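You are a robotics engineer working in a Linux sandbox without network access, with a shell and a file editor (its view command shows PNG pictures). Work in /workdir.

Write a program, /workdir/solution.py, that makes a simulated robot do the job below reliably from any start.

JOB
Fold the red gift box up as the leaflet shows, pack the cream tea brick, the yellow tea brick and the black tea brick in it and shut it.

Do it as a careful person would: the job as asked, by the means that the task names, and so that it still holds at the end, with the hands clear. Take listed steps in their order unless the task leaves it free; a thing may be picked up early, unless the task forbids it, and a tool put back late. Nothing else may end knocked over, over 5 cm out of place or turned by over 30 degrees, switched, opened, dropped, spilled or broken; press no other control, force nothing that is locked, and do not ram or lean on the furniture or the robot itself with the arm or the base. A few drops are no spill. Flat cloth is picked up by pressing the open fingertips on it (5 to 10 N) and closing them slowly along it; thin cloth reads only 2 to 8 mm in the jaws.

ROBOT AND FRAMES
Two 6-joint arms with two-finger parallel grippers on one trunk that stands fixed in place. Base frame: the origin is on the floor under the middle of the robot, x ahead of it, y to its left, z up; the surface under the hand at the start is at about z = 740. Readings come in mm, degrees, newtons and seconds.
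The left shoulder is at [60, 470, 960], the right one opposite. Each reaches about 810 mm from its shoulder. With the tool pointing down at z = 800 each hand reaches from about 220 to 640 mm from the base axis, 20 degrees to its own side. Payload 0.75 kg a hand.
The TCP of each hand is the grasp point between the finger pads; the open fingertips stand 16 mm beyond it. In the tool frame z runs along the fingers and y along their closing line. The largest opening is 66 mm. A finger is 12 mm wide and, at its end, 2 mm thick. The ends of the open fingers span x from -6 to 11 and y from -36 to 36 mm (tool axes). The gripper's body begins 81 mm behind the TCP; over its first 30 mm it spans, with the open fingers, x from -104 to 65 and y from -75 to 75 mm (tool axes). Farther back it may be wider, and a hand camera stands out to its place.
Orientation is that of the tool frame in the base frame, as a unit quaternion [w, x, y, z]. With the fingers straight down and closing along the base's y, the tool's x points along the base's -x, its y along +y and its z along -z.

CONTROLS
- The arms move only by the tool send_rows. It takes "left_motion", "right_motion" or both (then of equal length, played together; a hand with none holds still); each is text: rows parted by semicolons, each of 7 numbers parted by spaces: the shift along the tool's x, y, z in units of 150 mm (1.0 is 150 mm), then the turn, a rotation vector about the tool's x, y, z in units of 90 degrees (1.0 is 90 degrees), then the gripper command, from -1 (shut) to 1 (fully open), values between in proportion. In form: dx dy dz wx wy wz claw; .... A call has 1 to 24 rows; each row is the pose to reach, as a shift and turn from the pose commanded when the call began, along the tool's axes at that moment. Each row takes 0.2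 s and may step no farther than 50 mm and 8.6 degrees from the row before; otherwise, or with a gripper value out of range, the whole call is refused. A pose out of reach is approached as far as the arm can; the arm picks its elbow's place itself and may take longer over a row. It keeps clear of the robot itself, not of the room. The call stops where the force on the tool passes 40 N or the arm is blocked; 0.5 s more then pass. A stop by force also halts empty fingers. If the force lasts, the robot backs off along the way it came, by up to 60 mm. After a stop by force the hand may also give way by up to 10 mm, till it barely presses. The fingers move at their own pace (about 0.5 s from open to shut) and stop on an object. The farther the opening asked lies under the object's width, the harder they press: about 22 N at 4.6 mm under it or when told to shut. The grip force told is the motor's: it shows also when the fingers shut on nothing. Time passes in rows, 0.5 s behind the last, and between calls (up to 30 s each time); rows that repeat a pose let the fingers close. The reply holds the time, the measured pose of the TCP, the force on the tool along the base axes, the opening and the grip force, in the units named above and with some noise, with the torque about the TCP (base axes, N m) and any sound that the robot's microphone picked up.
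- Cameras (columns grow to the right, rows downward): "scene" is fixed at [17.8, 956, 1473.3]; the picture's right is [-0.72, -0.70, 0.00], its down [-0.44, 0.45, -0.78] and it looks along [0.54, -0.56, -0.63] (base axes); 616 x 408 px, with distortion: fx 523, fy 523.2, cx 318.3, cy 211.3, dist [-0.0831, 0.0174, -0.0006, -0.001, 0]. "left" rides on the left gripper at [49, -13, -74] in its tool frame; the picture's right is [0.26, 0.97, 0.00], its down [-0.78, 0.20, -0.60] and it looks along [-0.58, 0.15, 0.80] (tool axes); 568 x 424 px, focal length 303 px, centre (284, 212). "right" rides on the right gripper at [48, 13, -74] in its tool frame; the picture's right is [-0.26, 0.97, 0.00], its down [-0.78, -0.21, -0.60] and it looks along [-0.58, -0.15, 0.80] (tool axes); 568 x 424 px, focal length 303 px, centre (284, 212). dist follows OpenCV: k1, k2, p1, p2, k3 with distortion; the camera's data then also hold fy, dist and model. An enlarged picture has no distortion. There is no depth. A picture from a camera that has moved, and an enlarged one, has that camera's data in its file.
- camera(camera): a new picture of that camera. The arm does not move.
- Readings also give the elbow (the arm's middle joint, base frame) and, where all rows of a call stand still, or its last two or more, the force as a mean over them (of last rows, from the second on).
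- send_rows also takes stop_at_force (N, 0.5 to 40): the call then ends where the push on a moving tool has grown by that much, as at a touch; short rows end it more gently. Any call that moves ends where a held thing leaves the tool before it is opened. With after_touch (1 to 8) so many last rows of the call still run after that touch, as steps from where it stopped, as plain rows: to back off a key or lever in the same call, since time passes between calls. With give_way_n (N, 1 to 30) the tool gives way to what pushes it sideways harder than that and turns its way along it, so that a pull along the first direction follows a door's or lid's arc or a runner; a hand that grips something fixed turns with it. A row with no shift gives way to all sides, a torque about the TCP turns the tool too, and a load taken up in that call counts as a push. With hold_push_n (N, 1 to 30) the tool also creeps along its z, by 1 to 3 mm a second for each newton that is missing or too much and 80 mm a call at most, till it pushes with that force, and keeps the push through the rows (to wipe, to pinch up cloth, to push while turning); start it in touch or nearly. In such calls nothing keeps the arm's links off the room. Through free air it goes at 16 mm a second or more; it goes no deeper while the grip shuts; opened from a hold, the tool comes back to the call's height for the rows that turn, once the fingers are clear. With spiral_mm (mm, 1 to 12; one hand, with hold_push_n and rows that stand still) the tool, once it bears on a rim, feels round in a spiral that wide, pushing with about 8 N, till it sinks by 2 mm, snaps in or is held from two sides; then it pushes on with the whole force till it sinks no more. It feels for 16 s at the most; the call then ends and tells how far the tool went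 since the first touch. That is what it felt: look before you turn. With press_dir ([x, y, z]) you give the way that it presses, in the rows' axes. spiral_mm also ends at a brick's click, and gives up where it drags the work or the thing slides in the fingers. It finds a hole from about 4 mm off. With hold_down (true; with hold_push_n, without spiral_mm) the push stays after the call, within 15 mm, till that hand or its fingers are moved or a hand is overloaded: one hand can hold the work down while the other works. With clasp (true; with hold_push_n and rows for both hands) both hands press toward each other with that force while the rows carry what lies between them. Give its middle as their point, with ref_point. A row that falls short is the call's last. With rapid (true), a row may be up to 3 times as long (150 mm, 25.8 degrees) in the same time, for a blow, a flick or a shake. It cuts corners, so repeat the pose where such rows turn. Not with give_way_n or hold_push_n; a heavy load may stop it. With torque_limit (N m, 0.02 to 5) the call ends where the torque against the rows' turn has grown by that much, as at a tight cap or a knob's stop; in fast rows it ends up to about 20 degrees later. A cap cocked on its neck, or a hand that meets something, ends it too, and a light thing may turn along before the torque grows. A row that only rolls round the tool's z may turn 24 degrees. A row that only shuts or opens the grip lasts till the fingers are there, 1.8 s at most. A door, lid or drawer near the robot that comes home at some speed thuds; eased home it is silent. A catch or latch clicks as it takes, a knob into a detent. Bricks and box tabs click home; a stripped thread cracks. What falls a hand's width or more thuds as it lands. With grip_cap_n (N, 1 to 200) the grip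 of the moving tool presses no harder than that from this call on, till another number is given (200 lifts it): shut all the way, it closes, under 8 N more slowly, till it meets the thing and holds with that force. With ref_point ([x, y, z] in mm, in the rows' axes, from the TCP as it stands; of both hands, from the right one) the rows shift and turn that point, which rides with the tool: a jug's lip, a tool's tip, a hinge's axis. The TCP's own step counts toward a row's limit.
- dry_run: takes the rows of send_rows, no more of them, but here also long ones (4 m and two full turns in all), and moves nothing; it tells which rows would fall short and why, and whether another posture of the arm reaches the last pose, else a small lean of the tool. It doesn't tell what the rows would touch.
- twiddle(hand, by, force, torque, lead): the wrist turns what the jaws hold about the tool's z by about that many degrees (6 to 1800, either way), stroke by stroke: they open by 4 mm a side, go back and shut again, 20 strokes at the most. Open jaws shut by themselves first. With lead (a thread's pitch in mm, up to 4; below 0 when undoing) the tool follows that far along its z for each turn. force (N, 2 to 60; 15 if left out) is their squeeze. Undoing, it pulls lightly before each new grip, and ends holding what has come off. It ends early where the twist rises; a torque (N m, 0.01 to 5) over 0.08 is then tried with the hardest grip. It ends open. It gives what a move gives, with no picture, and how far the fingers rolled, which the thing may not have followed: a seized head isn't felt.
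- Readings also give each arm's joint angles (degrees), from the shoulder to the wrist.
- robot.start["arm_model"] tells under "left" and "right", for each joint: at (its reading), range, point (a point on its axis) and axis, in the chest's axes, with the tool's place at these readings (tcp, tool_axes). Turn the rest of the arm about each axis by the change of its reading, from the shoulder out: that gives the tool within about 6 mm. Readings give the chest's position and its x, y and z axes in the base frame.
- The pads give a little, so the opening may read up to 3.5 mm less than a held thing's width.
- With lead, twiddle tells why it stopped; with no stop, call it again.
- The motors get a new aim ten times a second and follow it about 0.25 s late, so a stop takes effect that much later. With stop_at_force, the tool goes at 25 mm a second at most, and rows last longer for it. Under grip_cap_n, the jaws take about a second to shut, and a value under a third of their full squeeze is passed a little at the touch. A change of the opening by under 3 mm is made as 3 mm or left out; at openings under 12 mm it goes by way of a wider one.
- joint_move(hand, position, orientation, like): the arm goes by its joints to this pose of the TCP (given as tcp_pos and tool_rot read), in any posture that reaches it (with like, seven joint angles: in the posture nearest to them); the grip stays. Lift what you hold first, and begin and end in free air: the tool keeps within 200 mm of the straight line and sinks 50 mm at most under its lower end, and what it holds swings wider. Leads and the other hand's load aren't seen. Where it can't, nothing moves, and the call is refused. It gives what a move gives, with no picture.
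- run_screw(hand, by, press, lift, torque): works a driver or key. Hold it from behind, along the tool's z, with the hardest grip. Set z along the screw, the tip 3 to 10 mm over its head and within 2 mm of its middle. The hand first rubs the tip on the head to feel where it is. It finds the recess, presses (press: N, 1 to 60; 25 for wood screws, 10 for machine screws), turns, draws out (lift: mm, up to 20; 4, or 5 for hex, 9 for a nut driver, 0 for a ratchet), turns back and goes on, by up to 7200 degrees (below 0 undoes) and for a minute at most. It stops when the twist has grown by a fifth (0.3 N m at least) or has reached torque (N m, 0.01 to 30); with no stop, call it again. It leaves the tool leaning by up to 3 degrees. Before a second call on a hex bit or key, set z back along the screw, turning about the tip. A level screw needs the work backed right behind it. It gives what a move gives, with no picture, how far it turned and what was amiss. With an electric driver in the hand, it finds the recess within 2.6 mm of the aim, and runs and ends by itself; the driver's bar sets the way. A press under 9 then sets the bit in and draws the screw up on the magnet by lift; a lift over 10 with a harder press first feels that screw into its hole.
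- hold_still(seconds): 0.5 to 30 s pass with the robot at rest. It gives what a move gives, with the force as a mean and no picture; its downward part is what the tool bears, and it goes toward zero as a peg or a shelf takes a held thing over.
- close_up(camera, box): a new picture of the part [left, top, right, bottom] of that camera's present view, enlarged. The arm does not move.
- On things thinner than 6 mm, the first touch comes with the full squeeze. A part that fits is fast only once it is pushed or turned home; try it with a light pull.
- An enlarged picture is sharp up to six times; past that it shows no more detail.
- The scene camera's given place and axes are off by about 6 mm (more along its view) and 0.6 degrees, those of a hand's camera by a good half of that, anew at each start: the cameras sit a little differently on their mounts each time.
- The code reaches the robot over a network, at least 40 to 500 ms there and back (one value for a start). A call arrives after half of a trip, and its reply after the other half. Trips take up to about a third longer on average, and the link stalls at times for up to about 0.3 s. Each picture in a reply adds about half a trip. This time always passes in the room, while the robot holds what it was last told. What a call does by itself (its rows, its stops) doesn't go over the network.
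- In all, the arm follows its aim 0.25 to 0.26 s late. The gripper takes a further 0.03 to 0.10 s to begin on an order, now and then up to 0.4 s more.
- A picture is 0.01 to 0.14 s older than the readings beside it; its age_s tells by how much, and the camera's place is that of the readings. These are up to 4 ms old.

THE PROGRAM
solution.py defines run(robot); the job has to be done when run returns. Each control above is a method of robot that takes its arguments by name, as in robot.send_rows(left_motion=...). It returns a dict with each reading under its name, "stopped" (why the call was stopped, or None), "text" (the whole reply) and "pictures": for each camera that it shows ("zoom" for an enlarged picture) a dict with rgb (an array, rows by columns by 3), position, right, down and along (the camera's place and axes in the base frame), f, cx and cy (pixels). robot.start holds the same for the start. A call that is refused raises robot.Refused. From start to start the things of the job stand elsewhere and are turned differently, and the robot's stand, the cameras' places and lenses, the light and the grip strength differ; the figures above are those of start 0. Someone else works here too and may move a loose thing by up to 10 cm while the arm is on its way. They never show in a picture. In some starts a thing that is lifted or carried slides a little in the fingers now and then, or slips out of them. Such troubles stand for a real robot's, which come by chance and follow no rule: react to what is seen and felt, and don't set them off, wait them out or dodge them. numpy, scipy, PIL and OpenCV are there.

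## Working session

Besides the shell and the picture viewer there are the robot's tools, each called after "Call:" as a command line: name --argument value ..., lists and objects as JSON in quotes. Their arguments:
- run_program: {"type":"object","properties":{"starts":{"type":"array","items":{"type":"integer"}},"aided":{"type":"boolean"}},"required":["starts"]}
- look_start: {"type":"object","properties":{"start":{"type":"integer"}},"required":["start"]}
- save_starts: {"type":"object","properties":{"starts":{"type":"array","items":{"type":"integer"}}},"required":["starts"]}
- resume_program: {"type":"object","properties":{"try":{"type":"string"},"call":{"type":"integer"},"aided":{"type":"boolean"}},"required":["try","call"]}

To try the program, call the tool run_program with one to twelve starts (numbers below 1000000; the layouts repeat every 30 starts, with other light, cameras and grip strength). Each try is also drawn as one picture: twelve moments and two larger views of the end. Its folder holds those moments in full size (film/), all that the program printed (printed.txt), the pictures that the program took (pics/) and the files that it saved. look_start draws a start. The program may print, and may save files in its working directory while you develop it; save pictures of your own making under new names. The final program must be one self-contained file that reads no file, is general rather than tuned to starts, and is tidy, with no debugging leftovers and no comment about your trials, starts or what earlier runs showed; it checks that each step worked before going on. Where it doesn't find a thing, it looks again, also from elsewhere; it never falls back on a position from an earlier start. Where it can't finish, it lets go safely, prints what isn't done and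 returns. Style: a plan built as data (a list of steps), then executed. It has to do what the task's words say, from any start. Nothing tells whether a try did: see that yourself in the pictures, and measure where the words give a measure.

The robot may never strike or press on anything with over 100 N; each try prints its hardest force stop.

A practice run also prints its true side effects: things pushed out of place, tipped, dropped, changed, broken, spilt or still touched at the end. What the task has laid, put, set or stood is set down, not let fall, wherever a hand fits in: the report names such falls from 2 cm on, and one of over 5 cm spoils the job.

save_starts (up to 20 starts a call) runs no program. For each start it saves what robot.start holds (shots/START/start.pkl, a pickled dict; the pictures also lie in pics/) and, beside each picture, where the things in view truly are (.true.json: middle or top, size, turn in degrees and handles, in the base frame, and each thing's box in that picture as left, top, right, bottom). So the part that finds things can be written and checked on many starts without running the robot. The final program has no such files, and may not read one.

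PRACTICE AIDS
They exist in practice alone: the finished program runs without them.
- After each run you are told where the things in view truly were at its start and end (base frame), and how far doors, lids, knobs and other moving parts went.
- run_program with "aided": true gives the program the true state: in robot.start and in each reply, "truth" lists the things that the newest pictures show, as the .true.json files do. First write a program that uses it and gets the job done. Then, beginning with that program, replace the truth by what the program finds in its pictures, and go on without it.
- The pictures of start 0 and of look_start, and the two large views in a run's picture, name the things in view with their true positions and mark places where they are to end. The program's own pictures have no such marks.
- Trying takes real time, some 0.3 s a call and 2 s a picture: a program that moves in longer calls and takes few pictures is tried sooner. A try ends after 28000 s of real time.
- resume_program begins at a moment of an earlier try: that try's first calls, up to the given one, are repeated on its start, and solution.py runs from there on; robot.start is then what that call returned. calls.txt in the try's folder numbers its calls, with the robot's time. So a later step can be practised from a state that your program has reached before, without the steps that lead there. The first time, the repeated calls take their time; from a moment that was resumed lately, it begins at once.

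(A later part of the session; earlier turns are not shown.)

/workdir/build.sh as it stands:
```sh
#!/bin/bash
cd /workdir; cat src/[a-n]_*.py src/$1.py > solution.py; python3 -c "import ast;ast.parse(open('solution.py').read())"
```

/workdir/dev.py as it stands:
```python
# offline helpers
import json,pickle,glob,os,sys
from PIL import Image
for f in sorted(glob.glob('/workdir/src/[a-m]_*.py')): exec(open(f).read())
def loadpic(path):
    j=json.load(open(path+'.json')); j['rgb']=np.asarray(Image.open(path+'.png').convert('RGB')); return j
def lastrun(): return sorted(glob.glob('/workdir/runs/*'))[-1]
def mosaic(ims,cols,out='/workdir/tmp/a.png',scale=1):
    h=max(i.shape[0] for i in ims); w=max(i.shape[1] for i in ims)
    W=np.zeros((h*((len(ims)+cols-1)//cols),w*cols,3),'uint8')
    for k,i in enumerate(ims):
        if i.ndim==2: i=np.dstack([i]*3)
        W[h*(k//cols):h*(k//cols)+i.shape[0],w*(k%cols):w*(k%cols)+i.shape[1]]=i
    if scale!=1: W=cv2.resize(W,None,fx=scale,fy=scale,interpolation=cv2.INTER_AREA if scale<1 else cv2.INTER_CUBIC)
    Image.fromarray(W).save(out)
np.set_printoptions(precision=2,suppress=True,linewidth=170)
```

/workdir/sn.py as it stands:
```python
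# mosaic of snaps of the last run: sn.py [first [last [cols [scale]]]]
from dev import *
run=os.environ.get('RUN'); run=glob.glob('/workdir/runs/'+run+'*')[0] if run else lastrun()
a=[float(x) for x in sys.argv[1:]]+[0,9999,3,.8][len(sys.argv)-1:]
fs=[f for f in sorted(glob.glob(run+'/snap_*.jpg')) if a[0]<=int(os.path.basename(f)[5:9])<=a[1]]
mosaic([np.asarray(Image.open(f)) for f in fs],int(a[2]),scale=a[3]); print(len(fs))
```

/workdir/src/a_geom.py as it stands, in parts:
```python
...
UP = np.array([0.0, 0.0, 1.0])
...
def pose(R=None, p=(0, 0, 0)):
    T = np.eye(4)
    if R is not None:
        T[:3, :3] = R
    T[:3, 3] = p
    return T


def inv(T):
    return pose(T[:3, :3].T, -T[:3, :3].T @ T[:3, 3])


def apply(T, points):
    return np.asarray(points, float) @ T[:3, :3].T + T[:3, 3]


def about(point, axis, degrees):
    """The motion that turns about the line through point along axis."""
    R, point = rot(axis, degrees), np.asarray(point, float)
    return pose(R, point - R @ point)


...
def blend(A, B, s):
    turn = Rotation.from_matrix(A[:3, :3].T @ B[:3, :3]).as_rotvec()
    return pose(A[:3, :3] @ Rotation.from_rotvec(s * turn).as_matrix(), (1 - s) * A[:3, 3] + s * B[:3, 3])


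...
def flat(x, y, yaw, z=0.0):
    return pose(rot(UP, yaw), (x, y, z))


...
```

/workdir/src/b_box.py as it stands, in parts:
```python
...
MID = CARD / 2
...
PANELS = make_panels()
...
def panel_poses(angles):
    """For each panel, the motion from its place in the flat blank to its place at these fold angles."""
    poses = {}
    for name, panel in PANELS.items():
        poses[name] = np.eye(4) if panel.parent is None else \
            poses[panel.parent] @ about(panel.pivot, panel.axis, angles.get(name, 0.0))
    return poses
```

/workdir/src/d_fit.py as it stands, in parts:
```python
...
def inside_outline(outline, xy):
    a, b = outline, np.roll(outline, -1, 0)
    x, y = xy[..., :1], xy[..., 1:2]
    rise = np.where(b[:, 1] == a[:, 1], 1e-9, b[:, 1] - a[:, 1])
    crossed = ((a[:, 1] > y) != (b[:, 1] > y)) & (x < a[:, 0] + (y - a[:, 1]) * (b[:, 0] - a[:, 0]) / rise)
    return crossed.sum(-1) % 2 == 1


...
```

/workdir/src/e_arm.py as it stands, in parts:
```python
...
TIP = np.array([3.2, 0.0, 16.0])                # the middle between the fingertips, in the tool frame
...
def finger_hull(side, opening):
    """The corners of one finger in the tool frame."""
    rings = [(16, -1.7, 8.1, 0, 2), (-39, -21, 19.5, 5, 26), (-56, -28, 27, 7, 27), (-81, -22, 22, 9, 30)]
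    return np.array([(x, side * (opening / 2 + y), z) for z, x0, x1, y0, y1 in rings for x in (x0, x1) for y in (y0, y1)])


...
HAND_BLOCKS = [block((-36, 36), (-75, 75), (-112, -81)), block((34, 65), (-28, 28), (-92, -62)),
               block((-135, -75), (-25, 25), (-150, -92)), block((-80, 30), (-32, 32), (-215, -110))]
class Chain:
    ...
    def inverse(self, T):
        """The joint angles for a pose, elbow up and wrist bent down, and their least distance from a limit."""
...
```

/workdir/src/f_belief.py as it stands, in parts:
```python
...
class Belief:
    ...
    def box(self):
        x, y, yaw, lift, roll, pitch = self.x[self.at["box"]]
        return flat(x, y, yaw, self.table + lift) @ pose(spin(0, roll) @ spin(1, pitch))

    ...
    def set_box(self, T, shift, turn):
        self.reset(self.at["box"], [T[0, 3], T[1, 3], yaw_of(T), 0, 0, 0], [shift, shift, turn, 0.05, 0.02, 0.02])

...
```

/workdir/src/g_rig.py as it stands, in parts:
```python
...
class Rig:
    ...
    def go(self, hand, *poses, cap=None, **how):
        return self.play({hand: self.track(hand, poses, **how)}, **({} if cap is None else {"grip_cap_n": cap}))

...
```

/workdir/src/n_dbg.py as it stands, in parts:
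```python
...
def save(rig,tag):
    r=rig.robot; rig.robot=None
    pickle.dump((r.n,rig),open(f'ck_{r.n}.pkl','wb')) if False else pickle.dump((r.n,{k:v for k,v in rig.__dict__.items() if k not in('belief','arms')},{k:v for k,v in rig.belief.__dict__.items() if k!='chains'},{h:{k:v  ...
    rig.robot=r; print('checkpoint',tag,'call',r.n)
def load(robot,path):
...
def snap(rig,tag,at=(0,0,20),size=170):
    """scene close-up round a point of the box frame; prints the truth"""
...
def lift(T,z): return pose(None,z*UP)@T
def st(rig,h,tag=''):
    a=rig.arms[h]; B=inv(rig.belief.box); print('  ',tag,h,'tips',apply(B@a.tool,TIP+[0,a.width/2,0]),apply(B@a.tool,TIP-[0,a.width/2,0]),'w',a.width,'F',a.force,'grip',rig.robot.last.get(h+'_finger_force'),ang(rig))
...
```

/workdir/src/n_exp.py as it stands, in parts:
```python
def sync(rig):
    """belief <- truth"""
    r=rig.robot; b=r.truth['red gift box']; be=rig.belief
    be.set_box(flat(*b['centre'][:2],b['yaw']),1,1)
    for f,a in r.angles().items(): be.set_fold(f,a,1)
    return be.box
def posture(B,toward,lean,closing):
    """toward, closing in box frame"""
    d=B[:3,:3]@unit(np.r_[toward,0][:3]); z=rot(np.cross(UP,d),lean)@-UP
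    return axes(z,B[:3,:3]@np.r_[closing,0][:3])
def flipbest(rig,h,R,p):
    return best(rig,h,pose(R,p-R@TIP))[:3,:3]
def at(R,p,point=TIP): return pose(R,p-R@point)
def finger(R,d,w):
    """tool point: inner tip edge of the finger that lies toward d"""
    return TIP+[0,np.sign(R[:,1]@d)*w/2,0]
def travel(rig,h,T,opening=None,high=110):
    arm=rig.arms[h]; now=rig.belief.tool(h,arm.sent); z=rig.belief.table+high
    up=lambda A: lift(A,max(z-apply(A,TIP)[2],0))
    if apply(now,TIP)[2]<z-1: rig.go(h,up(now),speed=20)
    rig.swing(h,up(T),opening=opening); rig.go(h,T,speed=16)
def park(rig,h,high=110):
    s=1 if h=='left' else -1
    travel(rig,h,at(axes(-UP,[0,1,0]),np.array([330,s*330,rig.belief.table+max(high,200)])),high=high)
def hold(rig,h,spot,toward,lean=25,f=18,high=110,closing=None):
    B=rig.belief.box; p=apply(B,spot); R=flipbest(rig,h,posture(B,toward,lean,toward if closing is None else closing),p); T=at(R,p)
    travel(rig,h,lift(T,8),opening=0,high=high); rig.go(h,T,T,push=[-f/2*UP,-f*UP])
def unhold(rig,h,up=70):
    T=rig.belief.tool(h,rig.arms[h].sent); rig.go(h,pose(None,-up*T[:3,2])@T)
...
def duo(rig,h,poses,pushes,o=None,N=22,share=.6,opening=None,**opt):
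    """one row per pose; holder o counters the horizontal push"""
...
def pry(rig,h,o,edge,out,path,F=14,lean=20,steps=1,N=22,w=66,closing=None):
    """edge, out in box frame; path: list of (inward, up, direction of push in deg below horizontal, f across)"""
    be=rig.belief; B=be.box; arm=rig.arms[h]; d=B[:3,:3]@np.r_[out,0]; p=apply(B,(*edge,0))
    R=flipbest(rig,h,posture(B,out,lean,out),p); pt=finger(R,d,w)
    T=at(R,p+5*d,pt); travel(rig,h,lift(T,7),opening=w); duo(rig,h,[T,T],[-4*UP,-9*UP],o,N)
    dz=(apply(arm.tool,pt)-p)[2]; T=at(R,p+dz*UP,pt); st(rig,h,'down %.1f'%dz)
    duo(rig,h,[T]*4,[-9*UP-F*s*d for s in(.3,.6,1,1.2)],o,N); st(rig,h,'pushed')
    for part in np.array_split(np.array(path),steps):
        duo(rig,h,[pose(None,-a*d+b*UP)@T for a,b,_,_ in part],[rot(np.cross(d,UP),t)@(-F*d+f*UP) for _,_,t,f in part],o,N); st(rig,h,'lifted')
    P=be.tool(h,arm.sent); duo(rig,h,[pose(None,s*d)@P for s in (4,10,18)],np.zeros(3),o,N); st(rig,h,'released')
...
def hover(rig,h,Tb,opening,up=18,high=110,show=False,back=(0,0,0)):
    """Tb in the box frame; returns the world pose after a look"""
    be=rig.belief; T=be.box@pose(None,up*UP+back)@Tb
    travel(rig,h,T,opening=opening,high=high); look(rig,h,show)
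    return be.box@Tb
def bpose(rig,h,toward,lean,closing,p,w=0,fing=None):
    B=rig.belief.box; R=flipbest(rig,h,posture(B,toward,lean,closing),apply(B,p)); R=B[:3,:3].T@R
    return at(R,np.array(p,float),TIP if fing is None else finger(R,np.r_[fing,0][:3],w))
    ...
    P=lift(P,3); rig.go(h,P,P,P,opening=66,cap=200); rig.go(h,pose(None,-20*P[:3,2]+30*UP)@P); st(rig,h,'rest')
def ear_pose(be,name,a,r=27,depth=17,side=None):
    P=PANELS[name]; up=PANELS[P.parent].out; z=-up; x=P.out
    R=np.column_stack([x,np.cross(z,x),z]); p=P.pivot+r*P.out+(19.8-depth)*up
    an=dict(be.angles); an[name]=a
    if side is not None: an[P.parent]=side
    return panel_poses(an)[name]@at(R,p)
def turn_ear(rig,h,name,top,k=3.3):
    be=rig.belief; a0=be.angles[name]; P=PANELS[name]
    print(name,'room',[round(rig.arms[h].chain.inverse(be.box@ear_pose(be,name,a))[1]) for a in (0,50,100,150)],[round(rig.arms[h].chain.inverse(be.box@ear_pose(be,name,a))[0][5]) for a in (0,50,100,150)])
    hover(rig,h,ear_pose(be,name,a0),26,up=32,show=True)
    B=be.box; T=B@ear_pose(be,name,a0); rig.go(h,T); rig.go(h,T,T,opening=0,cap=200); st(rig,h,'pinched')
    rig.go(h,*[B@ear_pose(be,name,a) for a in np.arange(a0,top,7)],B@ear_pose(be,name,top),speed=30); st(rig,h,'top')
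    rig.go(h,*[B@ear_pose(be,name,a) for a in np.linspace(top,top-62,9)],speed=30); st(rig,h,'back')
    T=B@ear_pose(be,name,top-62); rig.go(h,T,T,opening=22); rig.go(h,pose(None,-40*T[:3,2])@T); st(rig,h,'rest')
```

```bash
cd /workdir && ls runs/026_start12/film | head -20; python3 -c "
from dev import *
fs=sorted(glob.glob('runs/026_start12/film/*'))
ims=[np.asarray(Image.open(f).convert('RGB')) for f in fs[-3:]]+[np.asarray(Image.open(f).convert('RGB')) for f in sorted(glob.glob('runs/026_start12/snap*'))[-1:]]
print([i.shape for i in ims])
mosaic(ims,2,scale=1)
"
```

```text
00_93s.png
01_99s.png
02_114s.png
03_120s.png
04_128s.png
05_144s.png
06_153s.png
07_172s.png
08_183s.png
09_193s.png
10_216s.png
11_217s.png
[(400, 640, 3), (400, 640, 3), (400, 640, 3), (424, 568, 3)]
```

View /workdir/tmp/a.png

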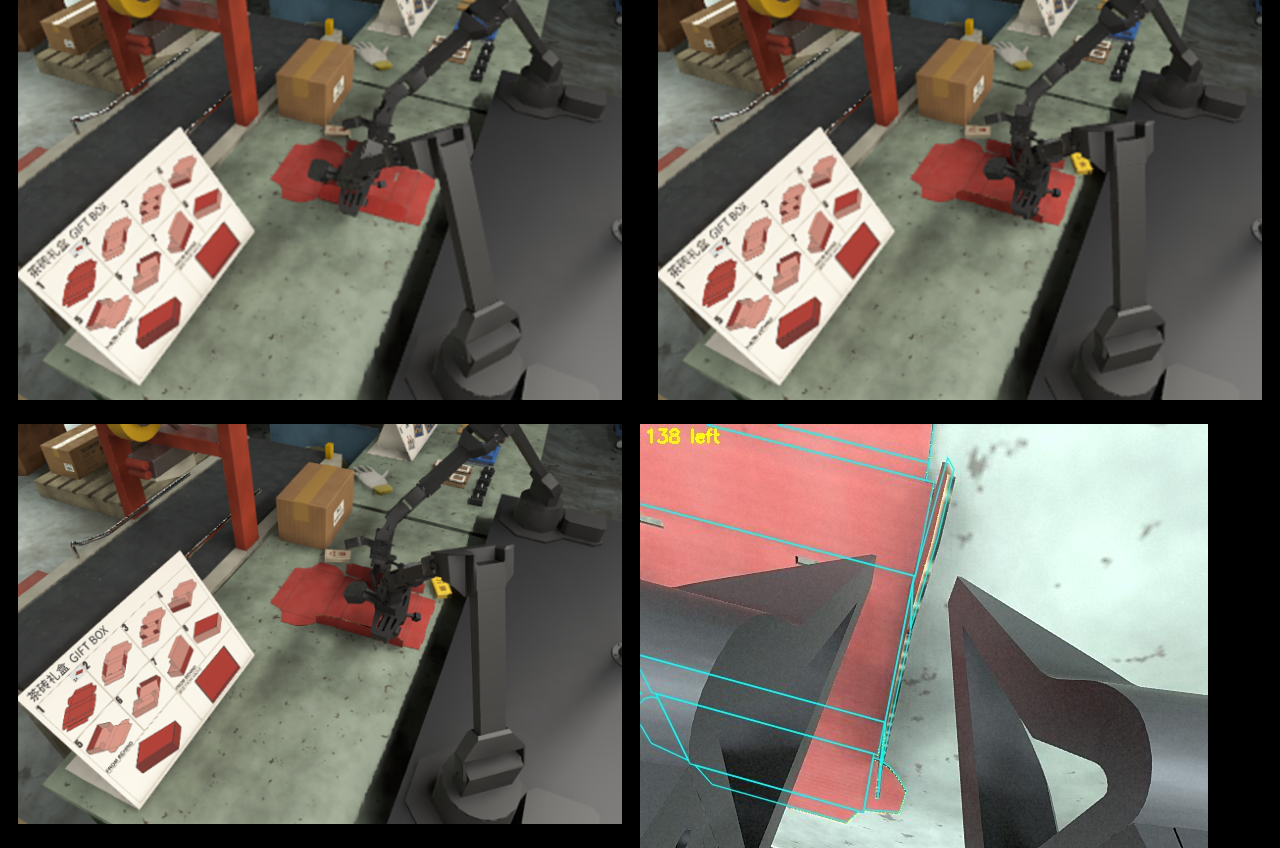

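```bash
cd /workdir && cat >> src/n_exp.py <<'EOF'
from scipy.spatial import ConvexHull
def planes_of(h): return np.unique(ConvexHull(h).equations.round(4),axis=0)
def cloud_of(h,step=18):
    H=ConvexHull(h); E={tuple(sorted((a,b))) for s in H.simplices for a in s for b in s if a!=b}
    return np.vstack([np.linspace(h[a],h[b],int(np.linalg.norm(h[a]-h[b])/step)+2) for a,b in E])
_hc={}
def hand_model(w):
    w=round(w)
    if w not in _hc:
        hs=[finger_hull(1,w),finger_hull(-1,w)]+HAND_BLOCKS
        _hc[w]=([planes_of(h) for h in hs],np.unique(np.vstack([cloud_of(h) for h in hs]).round(0),axis=0))
    return _hc[w]
def dist_pts(T,w,pts,parts=slice(None)):
    q=apply(inv(T),pts); return min((q@P[:,:3].T+P[:,3]).max(1).min() for P in hand_model(w)[0][parts])
def hand_gap(A,wa,B,wb): return min(dist_pts(A,wa,apply(B,hand_model(wb)[1])),dist_pts(B,wb,apply(A,hand_model(wa)[1])))
def panel_cloud(P,step=6):
    o=P.outline; e=np.vstack([np.linspace(o[k],o[(k+1)%len(o)],int(np.linalg.norm(o[k]-o[(k+1)%len(o)])/3)+2) for k in range(len(o))])
    g=np.stack(np.meshgrid(np.arange(o[:,0].min(),o[:,0].max(),step),np.arange(o[:,1].min(),o[:,1].max(),step)),-1).reshape(-1,2)
    g=np.vstack([e,g[inside_outline(o,g)]]); return np.c_[g,np.full(len(g),MID)]
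CLOUD={n:panel_cloud(P) for n,P in PANELS.items()}
def box_gaps(Tb,w,angles,below=12):
    ps=panel_poses(angles); g={n:dist_pts(Tb,w,apply(ps[n],c))-MID for n,c in CLOUD.items()}
    g['table']=apply(Tb,np.vstack(HAND_BLOCKS))[:,2].min()
    return {n:round(v) for n,v in g.items() if v<below}
def other(h): return 'left' if h=='right' else 'right'
EOF
python3 - <<'EOF'
import re
s=open('/workdir/src/n_exp.py').read()
s=s.replace("def ear_pose(be,name,a,r=27,depth=17,side=None):\n    P=PANELS[name]; up=PANELS[P.parent].out; z=-up; x=P.out","def ear_pose(be,name,a,r=27,depth=17,side=None):\n    P=PANELS[name]; up=PANELS[P.parent].out; z=-up; x=P.out*EARFLIP[0]")
s=s.replace("""    print(name,'room',[round""","""    o=rig.arms[other(h)]
    def score(f):
        EARFLIP[0]=f; Ts=[be.box@ear_pose(be,name,a) for a in (0,30,60,90,120,150)]; q=[rig.arms[h].chain.inverse(T) for T in Ts]
        room=min(r for _,r in q)-100*(abs(q[0][0][5]-q[-1][0][5])>180); gap=min(hand_gap(T,10,o.tool,0) for T in Ts); print(f,room,gap); return min(room*4,gap)
    EARFLIP[0]=max((1,-1),key=score)
    print(name,'room',[round""")
s+="EARFLIP=[1]\n"
open('/workdir/src/n_exp.py','w').write(s)
EOF
./build.sh x_2
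```

```text
(no output)
```

Call:
resume_program --try "025_start12" --call 126 --aided true

```text
start 12: the program ran to its end; ended at 322 s after 67 calls; force stops 0; side effects: none; picture: runs/027_start12/film.png
truly, at the start (base frame, mm): red gift box middle [406.0, 112.0, 741.0], turned 31.0 degrees; tea brick middle [551.0, -61.0, 749.0], turned 58.0 degrees; red gift box inside top [405.0, 113.0, 743.0], turned 31.0 degrees; tea brick middle [279.0, -153.0, 749.0], turned 10.0 degrees; tea brick middle [368.0, -188.0, 749.0], turned 105.0 degrees; red gift box back wall middle [363.0, 185.0, 741.0], turned to -0.0 degrees (shut 90.0, open 0.0); red gift box left back ear middle [257.0, 121.0, 741.0], turned to 0.0 degrees (shut 90.0, open 0.0); red gift box left side middle [299.0, 49.0, 741.0], turned to 0.0 degrees (shut 90.0, open 0.0); red gift box lid middle [323.0, 253.0, 741.0], turned to -0.0 degrees (shut 90.0, open 0.0); red gift box left lid wing middle [224.0, 197.0, 741.0], turned to 0.0 degrees (shut 90.0, open 0.0); red gift box left front ear middle [343.0, -26.0, 741.0], turned to -0.0 degrees (shut 90.0, open 0.0); red gift box front wall middle [449.0, 39.0, 741.0], turned to -0.0 degrees (shut 90.0, open 0.0); red gift box lid flap middle [285.0, 317.0, 741.0], turned to 0.0 degrees (shut 90.0, open 0.0); red gift box right back ear middle [470.0, 247.0, 741.0], turned to 0.0 degrees (shut 90.0, open 0.0); red gift box right lid wing middle [419.0, 313.0, 741.0], turned to 0.0 degrees (shut 90.0, open 0.0); red gift box wall top middle [462.0, 17.0, 741.0], turned to -0.0 degrees (shut 90.0, open 0.0)
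truly, at the end (base frame, mm): red gift box middle [404.0, -7.0, 742.0], turned -88.0 degrees; tea brick middle [573.0, -171.0, 749.0], turned 110.0 degrees; red gift box inside top [406.0, -7.0, 743.0], turned -88.0 degrees; red gift box right back ear middle [471.0, -85.0, 768.0], turned to 76.3 degrees (shut 90.0, open 0.0); red gift box left side middle [401.0, 99.0, 764.0], turned to 78.7 degrees (shut 90.0, open 0.0); red gift box right side middle [408.0, -112.0, 764.0], turned to 80.9 degrees (shut 90.0, open 0.0); red gift box left back ear middle [466.0, 77.0, 768.0], turned to 77.0 degrees (shut 90.0, open 0.0); red gift box left front ear middle [337.0, 70.0, 769.0], turned to 76.5 degrees (shut 90.0, open 0.0); red gift box back wall middle [489.0, -4.0, 742.0], turned to 0.0 degrees (shut 90.0, open 0.0); red gift box right lid wing middle [574.0, -115.0, 742.0], turned to 0.0 degrees (shut 90.0, open 0.0); red gift box right front ear middle [342.0, -86.0, 768.0], turned to 76.5 degrees (shut 90.0, open 0.0); red gift box lid middle [568.0, -1.0, 742.0], turned to -0.0 degrees (shut 90.0, open 0.0); red gift box front wall middle [320.0, -9.0, 742.0], turned to 0.0 degrees (shut 90.0, open 0.0); red gift box wall top middle [294.0, -10.0, 742.0], turned to 0.0 degrees (shut 90.0, open 0.0); red gift box left lid wing middle [567.0, 112.0, 742.0], turned to 0.1 degrees (shut 90.0, open 0.0); red gift box inner wall middle [269.0, -11.0, 742.0], turned to 0.0 degrees (shut 90.0, open 0.0)
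truly, parts that move: red gift box back wall turns from 90 (shut) to 0 (open) degrees: -0 at the start, -0 to -0 on the way, 0 at the end; red gift box left back ear turns from 90 (shut) to 0 (open) degrees: 0 at the start, -4 to 148.1 on the way, 77 at the end; red gift box left side turns from 90 (shut) to 0 (open) degrees: 0 at the start, 0 to 80.3 on the way, 78.7 at the end; red gift box lid turns from 90 (shut) to 0 (open) degrees: -0 at the start, -0 to -0 on the way, -0 at the end; red gift box left lid wing turns from 90 (shut) to 0 (open) degrees: 0 at the start, 0 to 0.1 on the way, 0.1 at the end; red gift box left front ear turns from 90 (shut) to 0 (open) degrees: -0 at the start, -4.5 to 146.6 on the way, 76.5 at the end; red gift box front wall turns from 90 (shut) to 0 (open) degrees: -0 at the start, -0 to -0 on the way, 0 at the end; red gift box lid flap turns from 90 (shut) to 0 (open) degrees: 0 at the start, 0 to 0 on the way, 0 at the end
4   27. ] w 1.8 F [-15.2  10.7   1.1] grip 33.5 | t0 rs=80.9 rfe=-8.5 rbe=-8.5 ls=79.4 lfe=76.6 lbe=-3.5
   top left tips [-91.2  35.9  30.5] [-92.7  34.9  30.2] w 1.8 F [ 11.7 -11.2  -4.5] grip 32.7 | t0 rs=80.9 rfe=-8.5 rbe=-8.5 ls=79.5 lfe=76.6 lbe=148.1
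   back left tips [-79.9  60.1  32.7] [-79.8  58.3  32.7] w 1.8 F [-13.1  11.6   4.5] grip 33.3 | t0 rs=80.9 rfe=-8.5 rbe=-8.5 ls=78.7 lfe=76.6 lbe=88.4
   rest left tips [-87.7  70.2  70.3] [-87.   48.3  70.5] w 21.9 F [11.1 -9.4 -4.6] grip 0.1 | t0 rs=80.9 rfe=-8.5 rbe=-8.5 ls=78.7 lfe=76.6 lbe=77.1
[159 257s]  back ear box [407, -5, 741] -88 tilt 0 rs=80 rfe=-8 rbe=-8 ls=78 lfe=76 lbe=77
[168 272s] hold box [406, -8, 741] -88 tilt 0 rs=80 rfe=-8 rbe=-8 ls=78 lfe=76 lbe=77
1 -96.33206428948017 43.526568192492235
-1 30.709854611962484 10.26718789247002
right front ear room [31, 34, 34, 34] [-139, -87, -38, 9]
   look right 52 55 shift [-1.4 -1.9 -0.5]
   pinched right tips [110.2 -85.6  25.2] [108.5 -85.8  25.4] w 1.8 F [2.9 0.2 9.9] grip 33.2 | t0 rs=81.4 rfe=-8.1 rbe=-8.5 ls=78.7 lfe=76.6 lbe=77.0
   top right tips [ 90.3 -36.2  28.1] [ 91.8 -35.2  27.8] w 1.8 F [6.  6.3 3.7] grip 32.9 | t0 rs=81.2 rfe=145.9 rbe=-8.5 ls=78.7 lfe=76.6 lbe=77.0
   back right tips [ 79.  -61.   30.4] [ 78.9 -59.2  30.4] w 1.8 F [ 9.8  9.5 -6.2] grip 32.7 | t0 rs=80.9 rfe=87.7 rbe=-8.5 ls=78.7 lfe=76.6 lbe=77.0
   rest right tips [ 85.7 -71.4  69.1] [ 84.9 -49.5  69.1] w 21.9 F [ 3.1  4.7 -5.5] grip 0.1 | t0 rs=81.0 rfe=76.5 rbe=-8.5 ls=78.7 lfe=76.6 lbe=77.0
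[180 298s]  front ear box [406, -9, 741] -88 tilt 0 rs=81 rfe=76 rbe=-8 ls=78 lfe=76 lbe=77
1 -102.6121688091616 44.08725846261427
-1 17.60998070881398 9.565117670152631
right back ear room [19, 18, 21, 26] [31, -16, -65, -115]
   look right 60 63 shift [-2.2 -0.2  0.8]
   pinched right tips [108.1  83.9  25.3] [109.8  83.7  25. ] w 1.8 F [-0.8 -0.6  6.8] grip 32.8 | t0 rs=81.4 rfe=76.5 rbe=-7.8 ls=78.7 lfe=76.6 lbe=77.0
   top right tips [92.9 36.1 28.7] [91.2 37.2 29. ] w 2.1 F [16.3 14.6 -6.3] grip 32.8 | t0 rs=78.5 rfe=76.5 rbe=145.4 ls=78.7 lfe=76.6 lbe=77.0
   back right tips [80.4 56.9 30. ] [80.4 58.7 30. ] w 1.8 F [-16.3 -15.1   3.6] grip 33.3 | t0 rs=80.9 rfe=76.5 rbe=88.1 ls=78.7 lfe=76.6 lbe=77.0
   rest right tips [85.5 45.5 67.8] [86.2 67.4 67.3] w 21.9 F [ 2.4  2.4 -6.7] grip 0.0 | t0 rs=80.9 rfe=76.5 rbe=76.3 ls=78.7 lfe=76.6 lbe=77.0
[192 320s]  back ear box [406, -10, 741] -88 tilt 0 rs=80 rfe=76 rbe=76 ls=78 lfe=76 lbe=77
checkpoint ears call 193
```

```bash
cd /workdir && cat >> src/n_exp.py <<'EOF'
def wall_pose(be,name,along=0,depth=20,a=None,flip=1):
    P=PANELS[name]; z=-P.out; x=P.axis*flip; R=np.column_stack([x,np.cross(z,x),z]); p=P.pivot+along*P.axis+(P.length-depth)*P.out
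    an=dict(be.angles)
    if a is not None: an[name]=a
    return panel_poses(an)[name]@at(R,p)
def carry_box(rig,h,name,G,along=0):
    be=rig.belief; ch=rig.arms[h].chain
    def score(f):
        q=[ch.inverse(blend(be.box,G,s)@wall_pose(be,name,along,flip=f)) for s in np.linspace(0,1,6)]
        return min(r for _,r in q)-100*(abs(q[0][0][5]-q[-1][0][5])>180)
    f=max((1,-1),key=score); Tb=wall_pose(be,name,along,flip=f); print('carry',score(f))
    T=hover(rig,h,Tb,26,up=32); rig.go(h,T); rig.go(h,T,T,opening=0,cap=200); B=be.box
    rig.go(h,*[lift(blend(B,G,s)@Tb,2) for s in np.linspace(0,1,12)],speed=16); T=G@Tb; rig.go(h,T,push=-2*UP)
    be.set_box(G,2,2); rig.go(h,T,T,opening=22); rig.go(h,pose(None,-40*T[:3,2])@T)
def chain_path(top,step=.35):
    out=[]
    for f in np.arange(0,top,step):
        an={'front':5.6*f,'top':2.9*f,'inner':2.5*f}; p=apply(panel_poses(an)['inner'],(0,-156.8,0))
        out.append((p[1]+156.8,p[2],8*f,min(f,3)))
    return out
EOF
python3 - <<'EOF'
s=open('/workdir/src/n_exp.py').read()
s=s.replace("""    be=rig.belief; B=be.box; arm=rig.arms[h]; d=B[:3,:3]@np.r_[out,0]; p=apply(B,(*edge,0))
    R=flipbest(rig,h,posture(B,out,lean,out),p); pt=finger(R,d,w)
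    T=at(R,p+5*d,pt); travel(rig,h,lift(T,7),opening=w); duo""","""    be=rig.belief; arm=rig.arms[h]
    T=hover(rig,h,bpose(rig,h,out,lean,out,np.r_[edge,0]+3*np.r_[out,0],w,out),w); B=be.box; d=B[:3,:3]@np.r_[out,0]; p=apply(B,(*edge,0))
    R=T[:3,:3]; pt=finger(R,d,w); rig.go(h,lift(T,6)); duo""")
open('/workdir/src/n_exp.py','w').write(s)
EOF
cat > src/x_2.py <<'EOF'
def run(robot):
    rig=load(robot,'027_start12/ck_193.pkl'); be=rig.belief
    snap(rig,'pre',(0,0,0),200); B=sync(rig); park(rig,'right')
    carry_box(rig,'left','left side',flat(410,60,0,be.table)); snap(rig,'L2',(0,0,0),250); sync(rig)
    hold(rig,'left',(0,25,1),(0,1),f=22,lean=30); snap(rig,'hold',(0,-60,0),200); sync(rig)
    save(rig,'L2')
    pry(rig,'right','left',(0,-156.8),(0,-1),chain_path(6),F=11,lean=10,steps=4); snap(rig,'started',(0,-60,0),200); sync(rig)
    save(rig,'pried')
EOF
./build.sh x_2
```

```text
(no output)
```

Call:
resume_program --try "027_start12" --call 193 --aided true

```text
start 12: the program ran to its end; ended at 376 s after 34 calls; force stops 0; side effects: brick box is still touched; picture: runs/028_start12/film.png
truly, at the start (base frame, mm): red gift box middle [406.0, 112.0, 741.0], turned 31.0 degrees; tea brick middle [551.0, -61.0, 749.0], turned 58.0 degrees; red gift box inside top [405.0, 113.0, 743.0], turned 31.0 degrees; tea brick middle [279.0, -153.0, 749.0], turned 10.0 degrees; tea brick middle [368.0, -188.0, 749.0], turned 105.0 degrees; red gift box back wall middle [363.0, 185.0, 741.0], turned to -0.0 degrees (shut 90.0, open 0.0); red gift box left back ear middle [257.0, 121.0, 741.0], turned to 0.0 degrees (shut 90.0, open 0.0); red gift box left side middle [299.0, 49.0, 741.0], turned to 0.0 degrees (shut 90.0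, open 0.0); red gift box lid middle [323.0, 253.0, 741.0], turned to -0.0 degrees (shut 90.0, open 0.0); red gift box left lid wing middle [224.0, 197.0, 741.0], turned to 0.0 degrees (shut 90.0, open 0.0); red gift box left front ear middle [343.0, -26.0, 741.0], turned to -0.0 degrees (shut 90.0, open 0.0); red gift box front wall middle [449.0, 39.0, 741.0], turned to -0.0 degrees (shut 90.0, open 0.0); red gift box lid flap middle [285.0, 317.0, 741.0], turned to 0.0 degrees (shut 90.0, open 0.0); red gift box right back ear middle [470.0, 247.0, 741.0], turned to 0.0 degrees (shut 90.0, open 0.0); red gift box right lid wing middle [419.0, 313.0, 741.0], turned to 0.0 degrees (shut 90.0, open 0.0); red gift box wall top middle [462.0, 17.0, 741.0], turned to -0.0 degrees (shut 90.0, open 0.0)
truly, at the end (base frame, mm): red gift box middle [411.0, 59.0, 741.0], turned 0.0 degrees; tea brick middle [573.0, -171.0, 749.0], turned 110.0 degrees; red gift box inside top [411.0, 60.0, 743.0], turned 0.0 degrees; tea brick middle [307.0, -217.0, 749.0], turned 138.0 degrees; red gift box back wall middle [410.0, 143.0, 741.0], turned to 0.0 degrees (shut 90.0, open 0.0); red gift box right back ear middle [491.0, 123.0, 768.0], turned to 76.2 degrees (shut 90.0, open 0.0); red gift box wall top middle [411.0, -52.0, 742.0], turned to -0.1 degrees (shut 90.0, open 0.0); red gift box left back ear middle [328.0, 122.0, 769.0], turned to 77.0 degrees (shut 90.0, open 0.0); red gift box front wall middle [411.0, -26.0, 742.0], turned to 0.4 degrees (shut 90.0, open 0.0); red gift box inner wall middle [411.0, -77.0, 742.0], turned to -0.0 degrees (shut 90.0, open 0.0); red gift box right side middle [516.0, 59.0, 764.0], turned to 80.8 degrees (shut 90.0, open 0.0);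 red gift box right front ear middle [489.0, -6.0, 768.0], turned to 76.4 degrees (shut 90.0, open 0.0); red gift box left front ear middle [332.0, -7.0, 769.0], turned to 76.5 degrees (shut 90.0, open 0.0); red gift box left side middle [304.0, 58.0, 764.0], turned to 78.2 degrees (shut 90.0, open 0.0); red gift box lid middle [410.0, 222.0, 742.0], turned to 0.2 degrees (shut 90.0, open 0.0); red gift box right lid wing middle [523.0, 225.0, 742.0], turned to 0.4 degrees (shut 90.0, open 0.0)
truly, parts that move: red gift box back wall turns from 90 (shut) to 0 (open) degrees: -0 at the start, -0 to 0.5 on the way, 0 at the end; red gift box left back ear turns from 90 (shut) to 0 (open) degrees: 0 at the start, -4 to 148.1 on the way, 77 at the end; red gift box left side turns from 90 (shut) to 0 (open) degrees: 0 at the start, 0 to 80.3 on the way, 78.2 at the end; red gift box lid turns from 90 (shut) to 0 (open) degrees: -0 at the start, -0 to 0.2 on the way, 0.2 at the end; red gift box left lid wing turns from 90 (shut) to 0 (open) degrees: 0 at the start, 0 to 0.1 on the way, 0.1 at the end; red gift box left front ear turns from 90 (shut) to 0 (open) degrees: -0 at the start, -4.5 to 146.6 on the way, 76.5 at the end; red gift box front wall turns from 90 (shut) to 0 (open) degrees: -0 at the start, -0 to 6.3 on the way, 0.4 at the end; red gift box lid flap turns from 90 (shut) to 0 (open) degrees: 0 at the start, 0 to 0 on the way, 0 at the end
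[194 322s] pre box [404, -7, 742] -88 tilt 0 rs=80 rfe=76 rbe=76 ls=78 lfe=76 lbe=77
carry 26.255398948784567
   look left 47 71 shift [ 0.4 -2.8 -0.4]
[210 352s] L2 box [410, 60, 742] 0 tilt 0 rfe=76 rbe=76 ls=78 lfe=76 lbe=77
[215 360s] hold box [410, 60, 741] 0 tilt 0 rs=80 rfe=76 rbe=76 ls=78 lfe=76 lbe=77
checkpoint L2 call 215
   look right 57 66 shift [ 0.2 -0.4  0.2]
   down -0.2 right tips [ -3.4 -94.8  10.8] [  -2.6 -159.6   -0.2] w 65.7 F [-0.4  0.4 14.8] grip 0.0 | t0 lid=0.2 rs=80.8 rfe=76.4 rbe=76.2 rw=0.4 ls=78.2 lfe=76.5 lbe=77.0
   pushed right tips [ -2.1 -93.   10.7] [  -2.3 -158.1   -0.1] w 66.0 F [ -8.1 -14.8  14.2] grip 0.6 | t0 lid=0.2 rs=80.8 rfe=76.4 rbe=76.2 rw=0.4 ls=78.2 lfe=76.5 lbe=77.0
   lifted right tips [ -1.8 -90.7  27.4] [  -1.9 -155.8   16.6] w 66.0 F [-3.1 -7.7 -7.5] grip 0.7 | t0 front=6.3 top=3.8 inner=3.2 lid=0.2 rs=80.8 rfe=76.4 rbe=76.2 rw=0.4 ls=78.2 lfe=76.5 lbe=77.0
   lifted right tips [ -2.3 -81.6  50.5] [  -2.4 -146.7   39.5] w 66.0 F [ 0.  -1.5 -6.7] grip 0.0 | t0 front=0.3 lid=0.2 rs=80.8 rfe=76.4 rbe=76.2 rw=0.4 ls=78.2 lfe=76.5 lbe=77.0
   lifted right tips [ -6.  -66.1  67.3] [  -5.5 -131.    55.3] w 66.0 F [-10.1 -12.7   0.8] grip 0.1 | t0 front=0.4 lid=0.2 rs=80.8 rfe=76.4 rbe=76.2 rw=0.4 ls=78.2 lfe=76.5 lbe=77.0
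   lifted right tips [ -7.4 -53.8  76.6] [  -6.7 -118.8   65.2] w 66.0 F [-11.5 -14.1  -0.6] grip 0.1 | t0 front=0.4 lid=0.2 rs=80.8 rfe=76.4 rbe=76.2 rw=0.4 ls=78.2 lfe=76.5 lbe=77.0
   released right tips [ -1.1 -75.5  80.9] [  -0.8 -140.5   69.5] w 66.0 F [12.8 14.6 -3. ] grip 0.0 | t0 front=0.4 lid=0.2 rs=80.8 rfe=76.4 rbe=76.2 rw=0.4 ls=78.2 lfe=76.5 lbe=77.0
[227 376s] started box [411, 59, 741] 0 tilt 0 rs=80 rfe=76 rbe=76 ls=78 lfe=76 lbe=77
checkpoint pried call 227
```

```bash
cd /workdir && cat >> src/n_exp.py <<'EOF'
def tip_box(rig,h,name,along,crease,a=28,pre=12):
    be=rig.belief; ch=rig.arms[h].chain; C=PANELS[crease]
    def T0(f):
        T=wall_pose(be,name,along,flip=f,depth=18); return about(apply(T,TIP),C.axis,pre)@T
    def score(f):
        q=[ch.inverse(be.box@about(C.pivot,C.axis,-s)@T0(f)) for s in (0,a)]
        o=rig.arms[other(h)]
        return min(min(r for _,r in q)*4,min(hand_gap(be.box@about(C.pivot,C.axis,-s)@T0(f),5,o.tool,0) for s in (0,a)))
    f=max((1,-1),key=score); Tb=T0(f); print('tip',score(f))
    T=hover(rig,h,Tb,26,up=32); rig.go(h,T); rig.go(h,T,T,opening=0,cap=200); B=be.box
    rig.go(h,B@about(C.pivot,C.axis,-a/2)@Tb,B@about(C.pivot,C.axis,-a)@Tb,push=[2*UP,4*UP]); st(rig,h,'tipped'); snap(rig,'tipped',(0,-40,20),200)
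    rig.go(h,B@about(C.pivot,C.axis,-a/2)@Tb,T); rig.go(h,T,T,opening=22); rig.go(h,pose(None,-40*T[:3,2])@T); st(rig,h,'rest')
EOF
cat > src/x_2.py <<'EOF'
def run(robot):
    rig=load(robot,'028_start12/ck_215.pkl'); be=rig.belief
    snap(rig,'pre',(0,0,0),200); B=sync(rig); unhold(rig,'left',90)
    hold(rig,'right',(20,-76,1),(0,-1),f=18,lean=30); snap(rig,'hold',(0,-60,0),200); sync(rig)
    tip_box(rig,'left','left side',-35 if PANELS['left side'].axis[1]<0 else 35,'front'); unhold(rig,'right'); snap(rig,'started',(0,-60,0),200); sync(rig)
    hold(rig,'left',(0,20,1),(0,1),f=24,lean=30); snap(rig,'hold',(0,-60,0),200); sync(rig)
    save(rig,'tipped')
    h='right'; o='left'; w=30; d=np.array([0,-1.,0])
    T=hover(rig,h,bpose(rig,h,(0,-1),35,(0,1),(0,-165,1.5),w,(0,-1)),w); B=be.box; Rb=B[:3,:3].T@T[:3,:3]; pt=finger(Rb,d,w)
    rig.go(h,T); rig.go(h,B@at(Rb,np.array([0,-146,1.5]),pt),speed=6); st(rig,h,'under')
    def P(a):
        an={'front':min(a,90),'top':min(.5*a,13+.3*a),'inner':min(.42*a,13+.25*a)}; M=panel_poses(an)['inner']
        p=apply(M,(0,-146,0)); p[2]=max(p[2],1.5); return B@at(Rb,p,pt),B[:3,:3]@M[:3,2]
    for k in range(0,90,18):
        q=[P(a) for a in np.arange(k+3,k+19,3)]
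        duo(rig,h,[x[0] for x in q],[x[1]*(k+9)*.09 for x in q],o,24); st(rig,h,k+18)
    snap(rig,'up',(0,-60,20),120); save(rig,'up')
EOF
./build.sh x_2
```

```text
(no output)
```

Call:
resume_program --try "028_start12" --call 215 --aided true

```text
start 12: the program ran to its end; ended at 411 s after 36 calls; force stops 0; side effects: brick box is still touched; brick box inner is still touched; picture: runs/029_start12/film.png
truly, at the start (base frame, mm): red gift box middle [406.0, 112.0, 741.0], turned 31.0 degrees; tea brick middle [551.0, -61.0, 749.0], turned 58.0 degrees; red gift box inside top [405.0, 113.0, 743.0], turned 31.0 degrees; tea brick middle [279.0, -153.0, 749.0], turned 10.0 degrees; tea brick middle [368.0, -188.0, 749.0], turned 105.0 degrees; red gift box back wall middle [363.0, 185.0, 741.0], turned to -0.0 degrees (shut 90.0, open 0.0); red gift box left back ear middle [257.0, 121.0, 741.0], turned to 0.0 degrees (shut 90.0, open 0.0); red gift box left side middle [299.0, 49.0, 741.0], turned to 0.0 degrees (shut 90.0, open 0.0); red gift box lid middle [323.0, 253.0, 741.0], turned to -0.0 degrees (shut 90.0, open 0.0); red gift box left lid wing middle [224.0, 197.0, 741.0], turned to 0.0 degrees (shut 90.0, open 0.0); red gift box left front ear middle [343.0, -26.0, 741.0], turned to -0.0 degrees (shut 90.0, open 0.0); red gift box front wall middle [449.0, 39.0, 741.0], turned to -0.0 degrees (shut 90.0, open 0.0); red gift box lid flap middle [285.0, 317.0, 741.0], turned to 0.0 degrees (shut 90.0, open 0.0); red gift box right back ear middle [470.0, 247.0, 741.0], turned to 0.0 degrees (shut 90.0, open 0.0); red gift box right lid wing middle [419.0, 313.0, 741.0], turned to 0.0 degrees (shut 90.0, open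 0.0); red gift box wall top middle [462.0, 17.0, 741.0], turned to -0.0 degrees (shut 90.0, open 0.0)
truly, at the end (base frame, mm): red gift box middle [411.0, 59.0, 741.0], turned -1.0 degrees; tea brick middle [573.0, -171.0, 749.0], turned 110.0 degrees; red gift box inside top [411.0, 61.0, 743.0], turned -1.0 degrees; tea brick middle [256.0, -159.0, 749.0], turned 30.0 degrees; tea brick middle [307.0, -217.0, 749.0], turned 138.0 degrees; red gift box inner wall middle [411.0, 37.0, 796.0], turned to 9.7 degrees (shut 90.0, open 0.0); red gift box wall top middle [411.0, 14.0, 786.0], turned to 43.0 degrees (shut 90.0, open 0.0); red gift box back wall middle [412.0, 143.0, 742.0], turned to 0.1 degrees (shut 90.0, open 0.0); red gift box front wall middle [411.0, 4.0, 763.0], turned to 107.1 degrees (shut 90.0, open 0.0); red gift box right back ear middle [500.0, 122.0, 772.0], turned to 76.1 degrees (shut 90.0, open 0.0); red gift box left back ear middle [325.0, 124.0, 772.0], turned to 76.9 degrees (shut 90.0, open 0.0); red gift box right front ear middle [509.0, 25.0, 767.0], turned to 152.1 degrees (shut 90.0, open 0.0); red gift box right side middle [522.0, 57.0, 762.0], turned to 67.0 degrees (shut 90.0, open 0.0); red gift box left front ear middle [313.0, 27.0, 768.0], turned to 151.2 degrees (shut 90.0, open 0.0); red gift box left side middle [301.0, 60.0, 762.0], turned to 66.8 degrees (shut 90.0, open 0.0); red gift box lid middle [414.0, 222.0, 742.0], turned to -0.2 degrees (shut 90.0, open 0.0)
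truly, parts that move: red gift box back wall turns from 90 (shut) to 0 (open) degrees: -0 at the start, -0.4 to 0.5 on the way, 0.1 at the end; red gift box left back ear turns from 90 (shut) to 0 (open) degrees: 0 at the start, 0 to 77 on the way, 76.9 at the end; red gift box left side turns from 90 (shut) to 0 (open) degrees: 0 at the start, 0 to 78.7 on the way, 66.8 at the end; red gift box lid turns from 90 (shut) to 0 (open) degrees: -0 at the start, -0.2 to 0.2 on the way, -0.2 at the end; red gift box left lid wing turns from 90 (shut) to 0 (open) degrees: 0 at the start, 0 to 0.1 on the way, 0.1 at the end; red gift box left front ear turns from 90 (shut) to 0 (open) degrees: -0 at the start, -0 to 151.2 on the way, 151.2 at the end; red gift box front wall turns from 90 (shut) to 0 (open) degrees: -0 at the start, -0 to 107.1 on the way, 107.1 at the end; red gift box lid flap turns from 90 (shut) to 0 (open) degrees: 0 at the start, 0 to 0 on the way, -0 at the end
[216 360s] pre box [410, 60, 741] 0 tilt 0 rs=80 rfe=76 rbe=76 ls=78 lfe=76 lbe=77
[221 369s] hold box [410, 64, 742] 0 tilt 0 rs=80 rfe=76 rbe=76 ls=78 lfe=76 lbe=76
tip 32.61608847471035
   look left 63 95 shift [-0.6 -0.1  0.4]
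   tipped left tips [-105.    11.9   70.1] [-107.    12.    69.7] w 2.1 F [-4.4 13.7 -0.5] grip 33.2 | t28 front=27.7 top=0.4 back=-0.3 rs=80.8 rfe=76.0 rbe=76.1 ls=78.0 lfe=76.1 lbe=76.9
[229 380s] tipped box [410, 57, 770] 0 tilt 28 front=27 rs=80 rfe=76 rbe=76 ls=78 lfe=76 lbe=76
   rest left tips [-104.3   43.1   67.4] [-125.7   42.2   62.9] w 21.9 F [ 5.2 -8.2 -5. ] grip 0.1 | t0 top=0.4 rs=80.8 rfe=76.0 rbe=76.1 ls=77.9 lfe=76.1 lbe=76.9
[234 387s] started box [410, 60, 742] -1 tilt 0 front=5 rs=80 rfe=76 ls=77 lfe=76 lbe=76
[239 395s] hold box [411, 60, 741] -1 tilt 0 front=5 rs=80 rfe=76 rbe=76 ls=77 lfe=76 lbe=76
checkpoint tipped call 239
   look right 45 66 shift [ 0.6 -1.  -0.3]
   under right tips [  -0.3 -122.1   18.6] [  -0.1 -146.6    1.4] w 30.0 F [-9.  -8.6  5.1] grip 0.2 | t0 front=7.8 lid=-0.2 rs=80.8 rfe=76.0 rbe=76.1 ls=77.9 lfe=76.1 lbe=76.9
   18 right tips [  -2.1 -113.9   49.9] [  -2.1 -138.8   32.6] w 30.3 F [-1.9 -1.4 -8.2] grip 0.5 | t0 front=22.2 top=5.1 inner=4.2 lid=-0.2 rs=80.8 rfe=76.0 rbe=76.1 ls=77.9 lfe=76.1 lbe=76.9
   36 right tips [ -1.5 -90.2  79.3] [  -1.4 -115.1   62. ] w 30.3 F [-6.3 -5.7 -5.6] grip 1.3 | t0 front=44.2 top=7.7 inner=6.4 lid=-0.2 rs=80.0 rfe=76.7 rbe=76.1 ls=77.9 lfe=76.1 lbe=76.9
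   54 right tips [ -0.7 -58.3  92.6] [ -0.6 -83.2  75.3] w 30.3 F [-10.7 -12.8   1.8] grip 1.4 | t0 front=70.4 top=7.6 inner=6.4 lid=-0.2 rs=76.4 rfe=83.7 rbe=76.1 ls=74.7 lfe=83.2 lbe=76.9
   72 right tips [ -1.3 -29.3  85.9] [ -1.3 -54.2  68.6] w 30.3 F [-11.1 -15.4   3. ] grip 1.5 | t0 front=94.7 top=7.6 inner=5.1 lid=-0.2 rs=76.0 rfe=109.7 rbe=76.1 ls=74.6 lfe=107.6 lbe=76.9
   90 right tips [ 0.3 -7.4 70.9] [  0.2 -32.5  54. ] w 30.3 F [-12.6 -19.1   7.9] grip 1.5 | t0 front=106.9 top=43.0 inner=9.7 lid=-0.2 rs=67.4 rfe=152.1 rbe=76.1 ls=67.2 lfe=151.2 lbe=76.9
[251 411s] up box [411, 59, 741] -1 tilt 0 front=107 top=43 inner=9 rs=67 rfe=152 rbe=76 ls=67 lfe=151 lbe=76
checkpoint up call 251
```

```bash
cd /workdir && python3 sn.py 229 251 3 .75
```

```text
4
```

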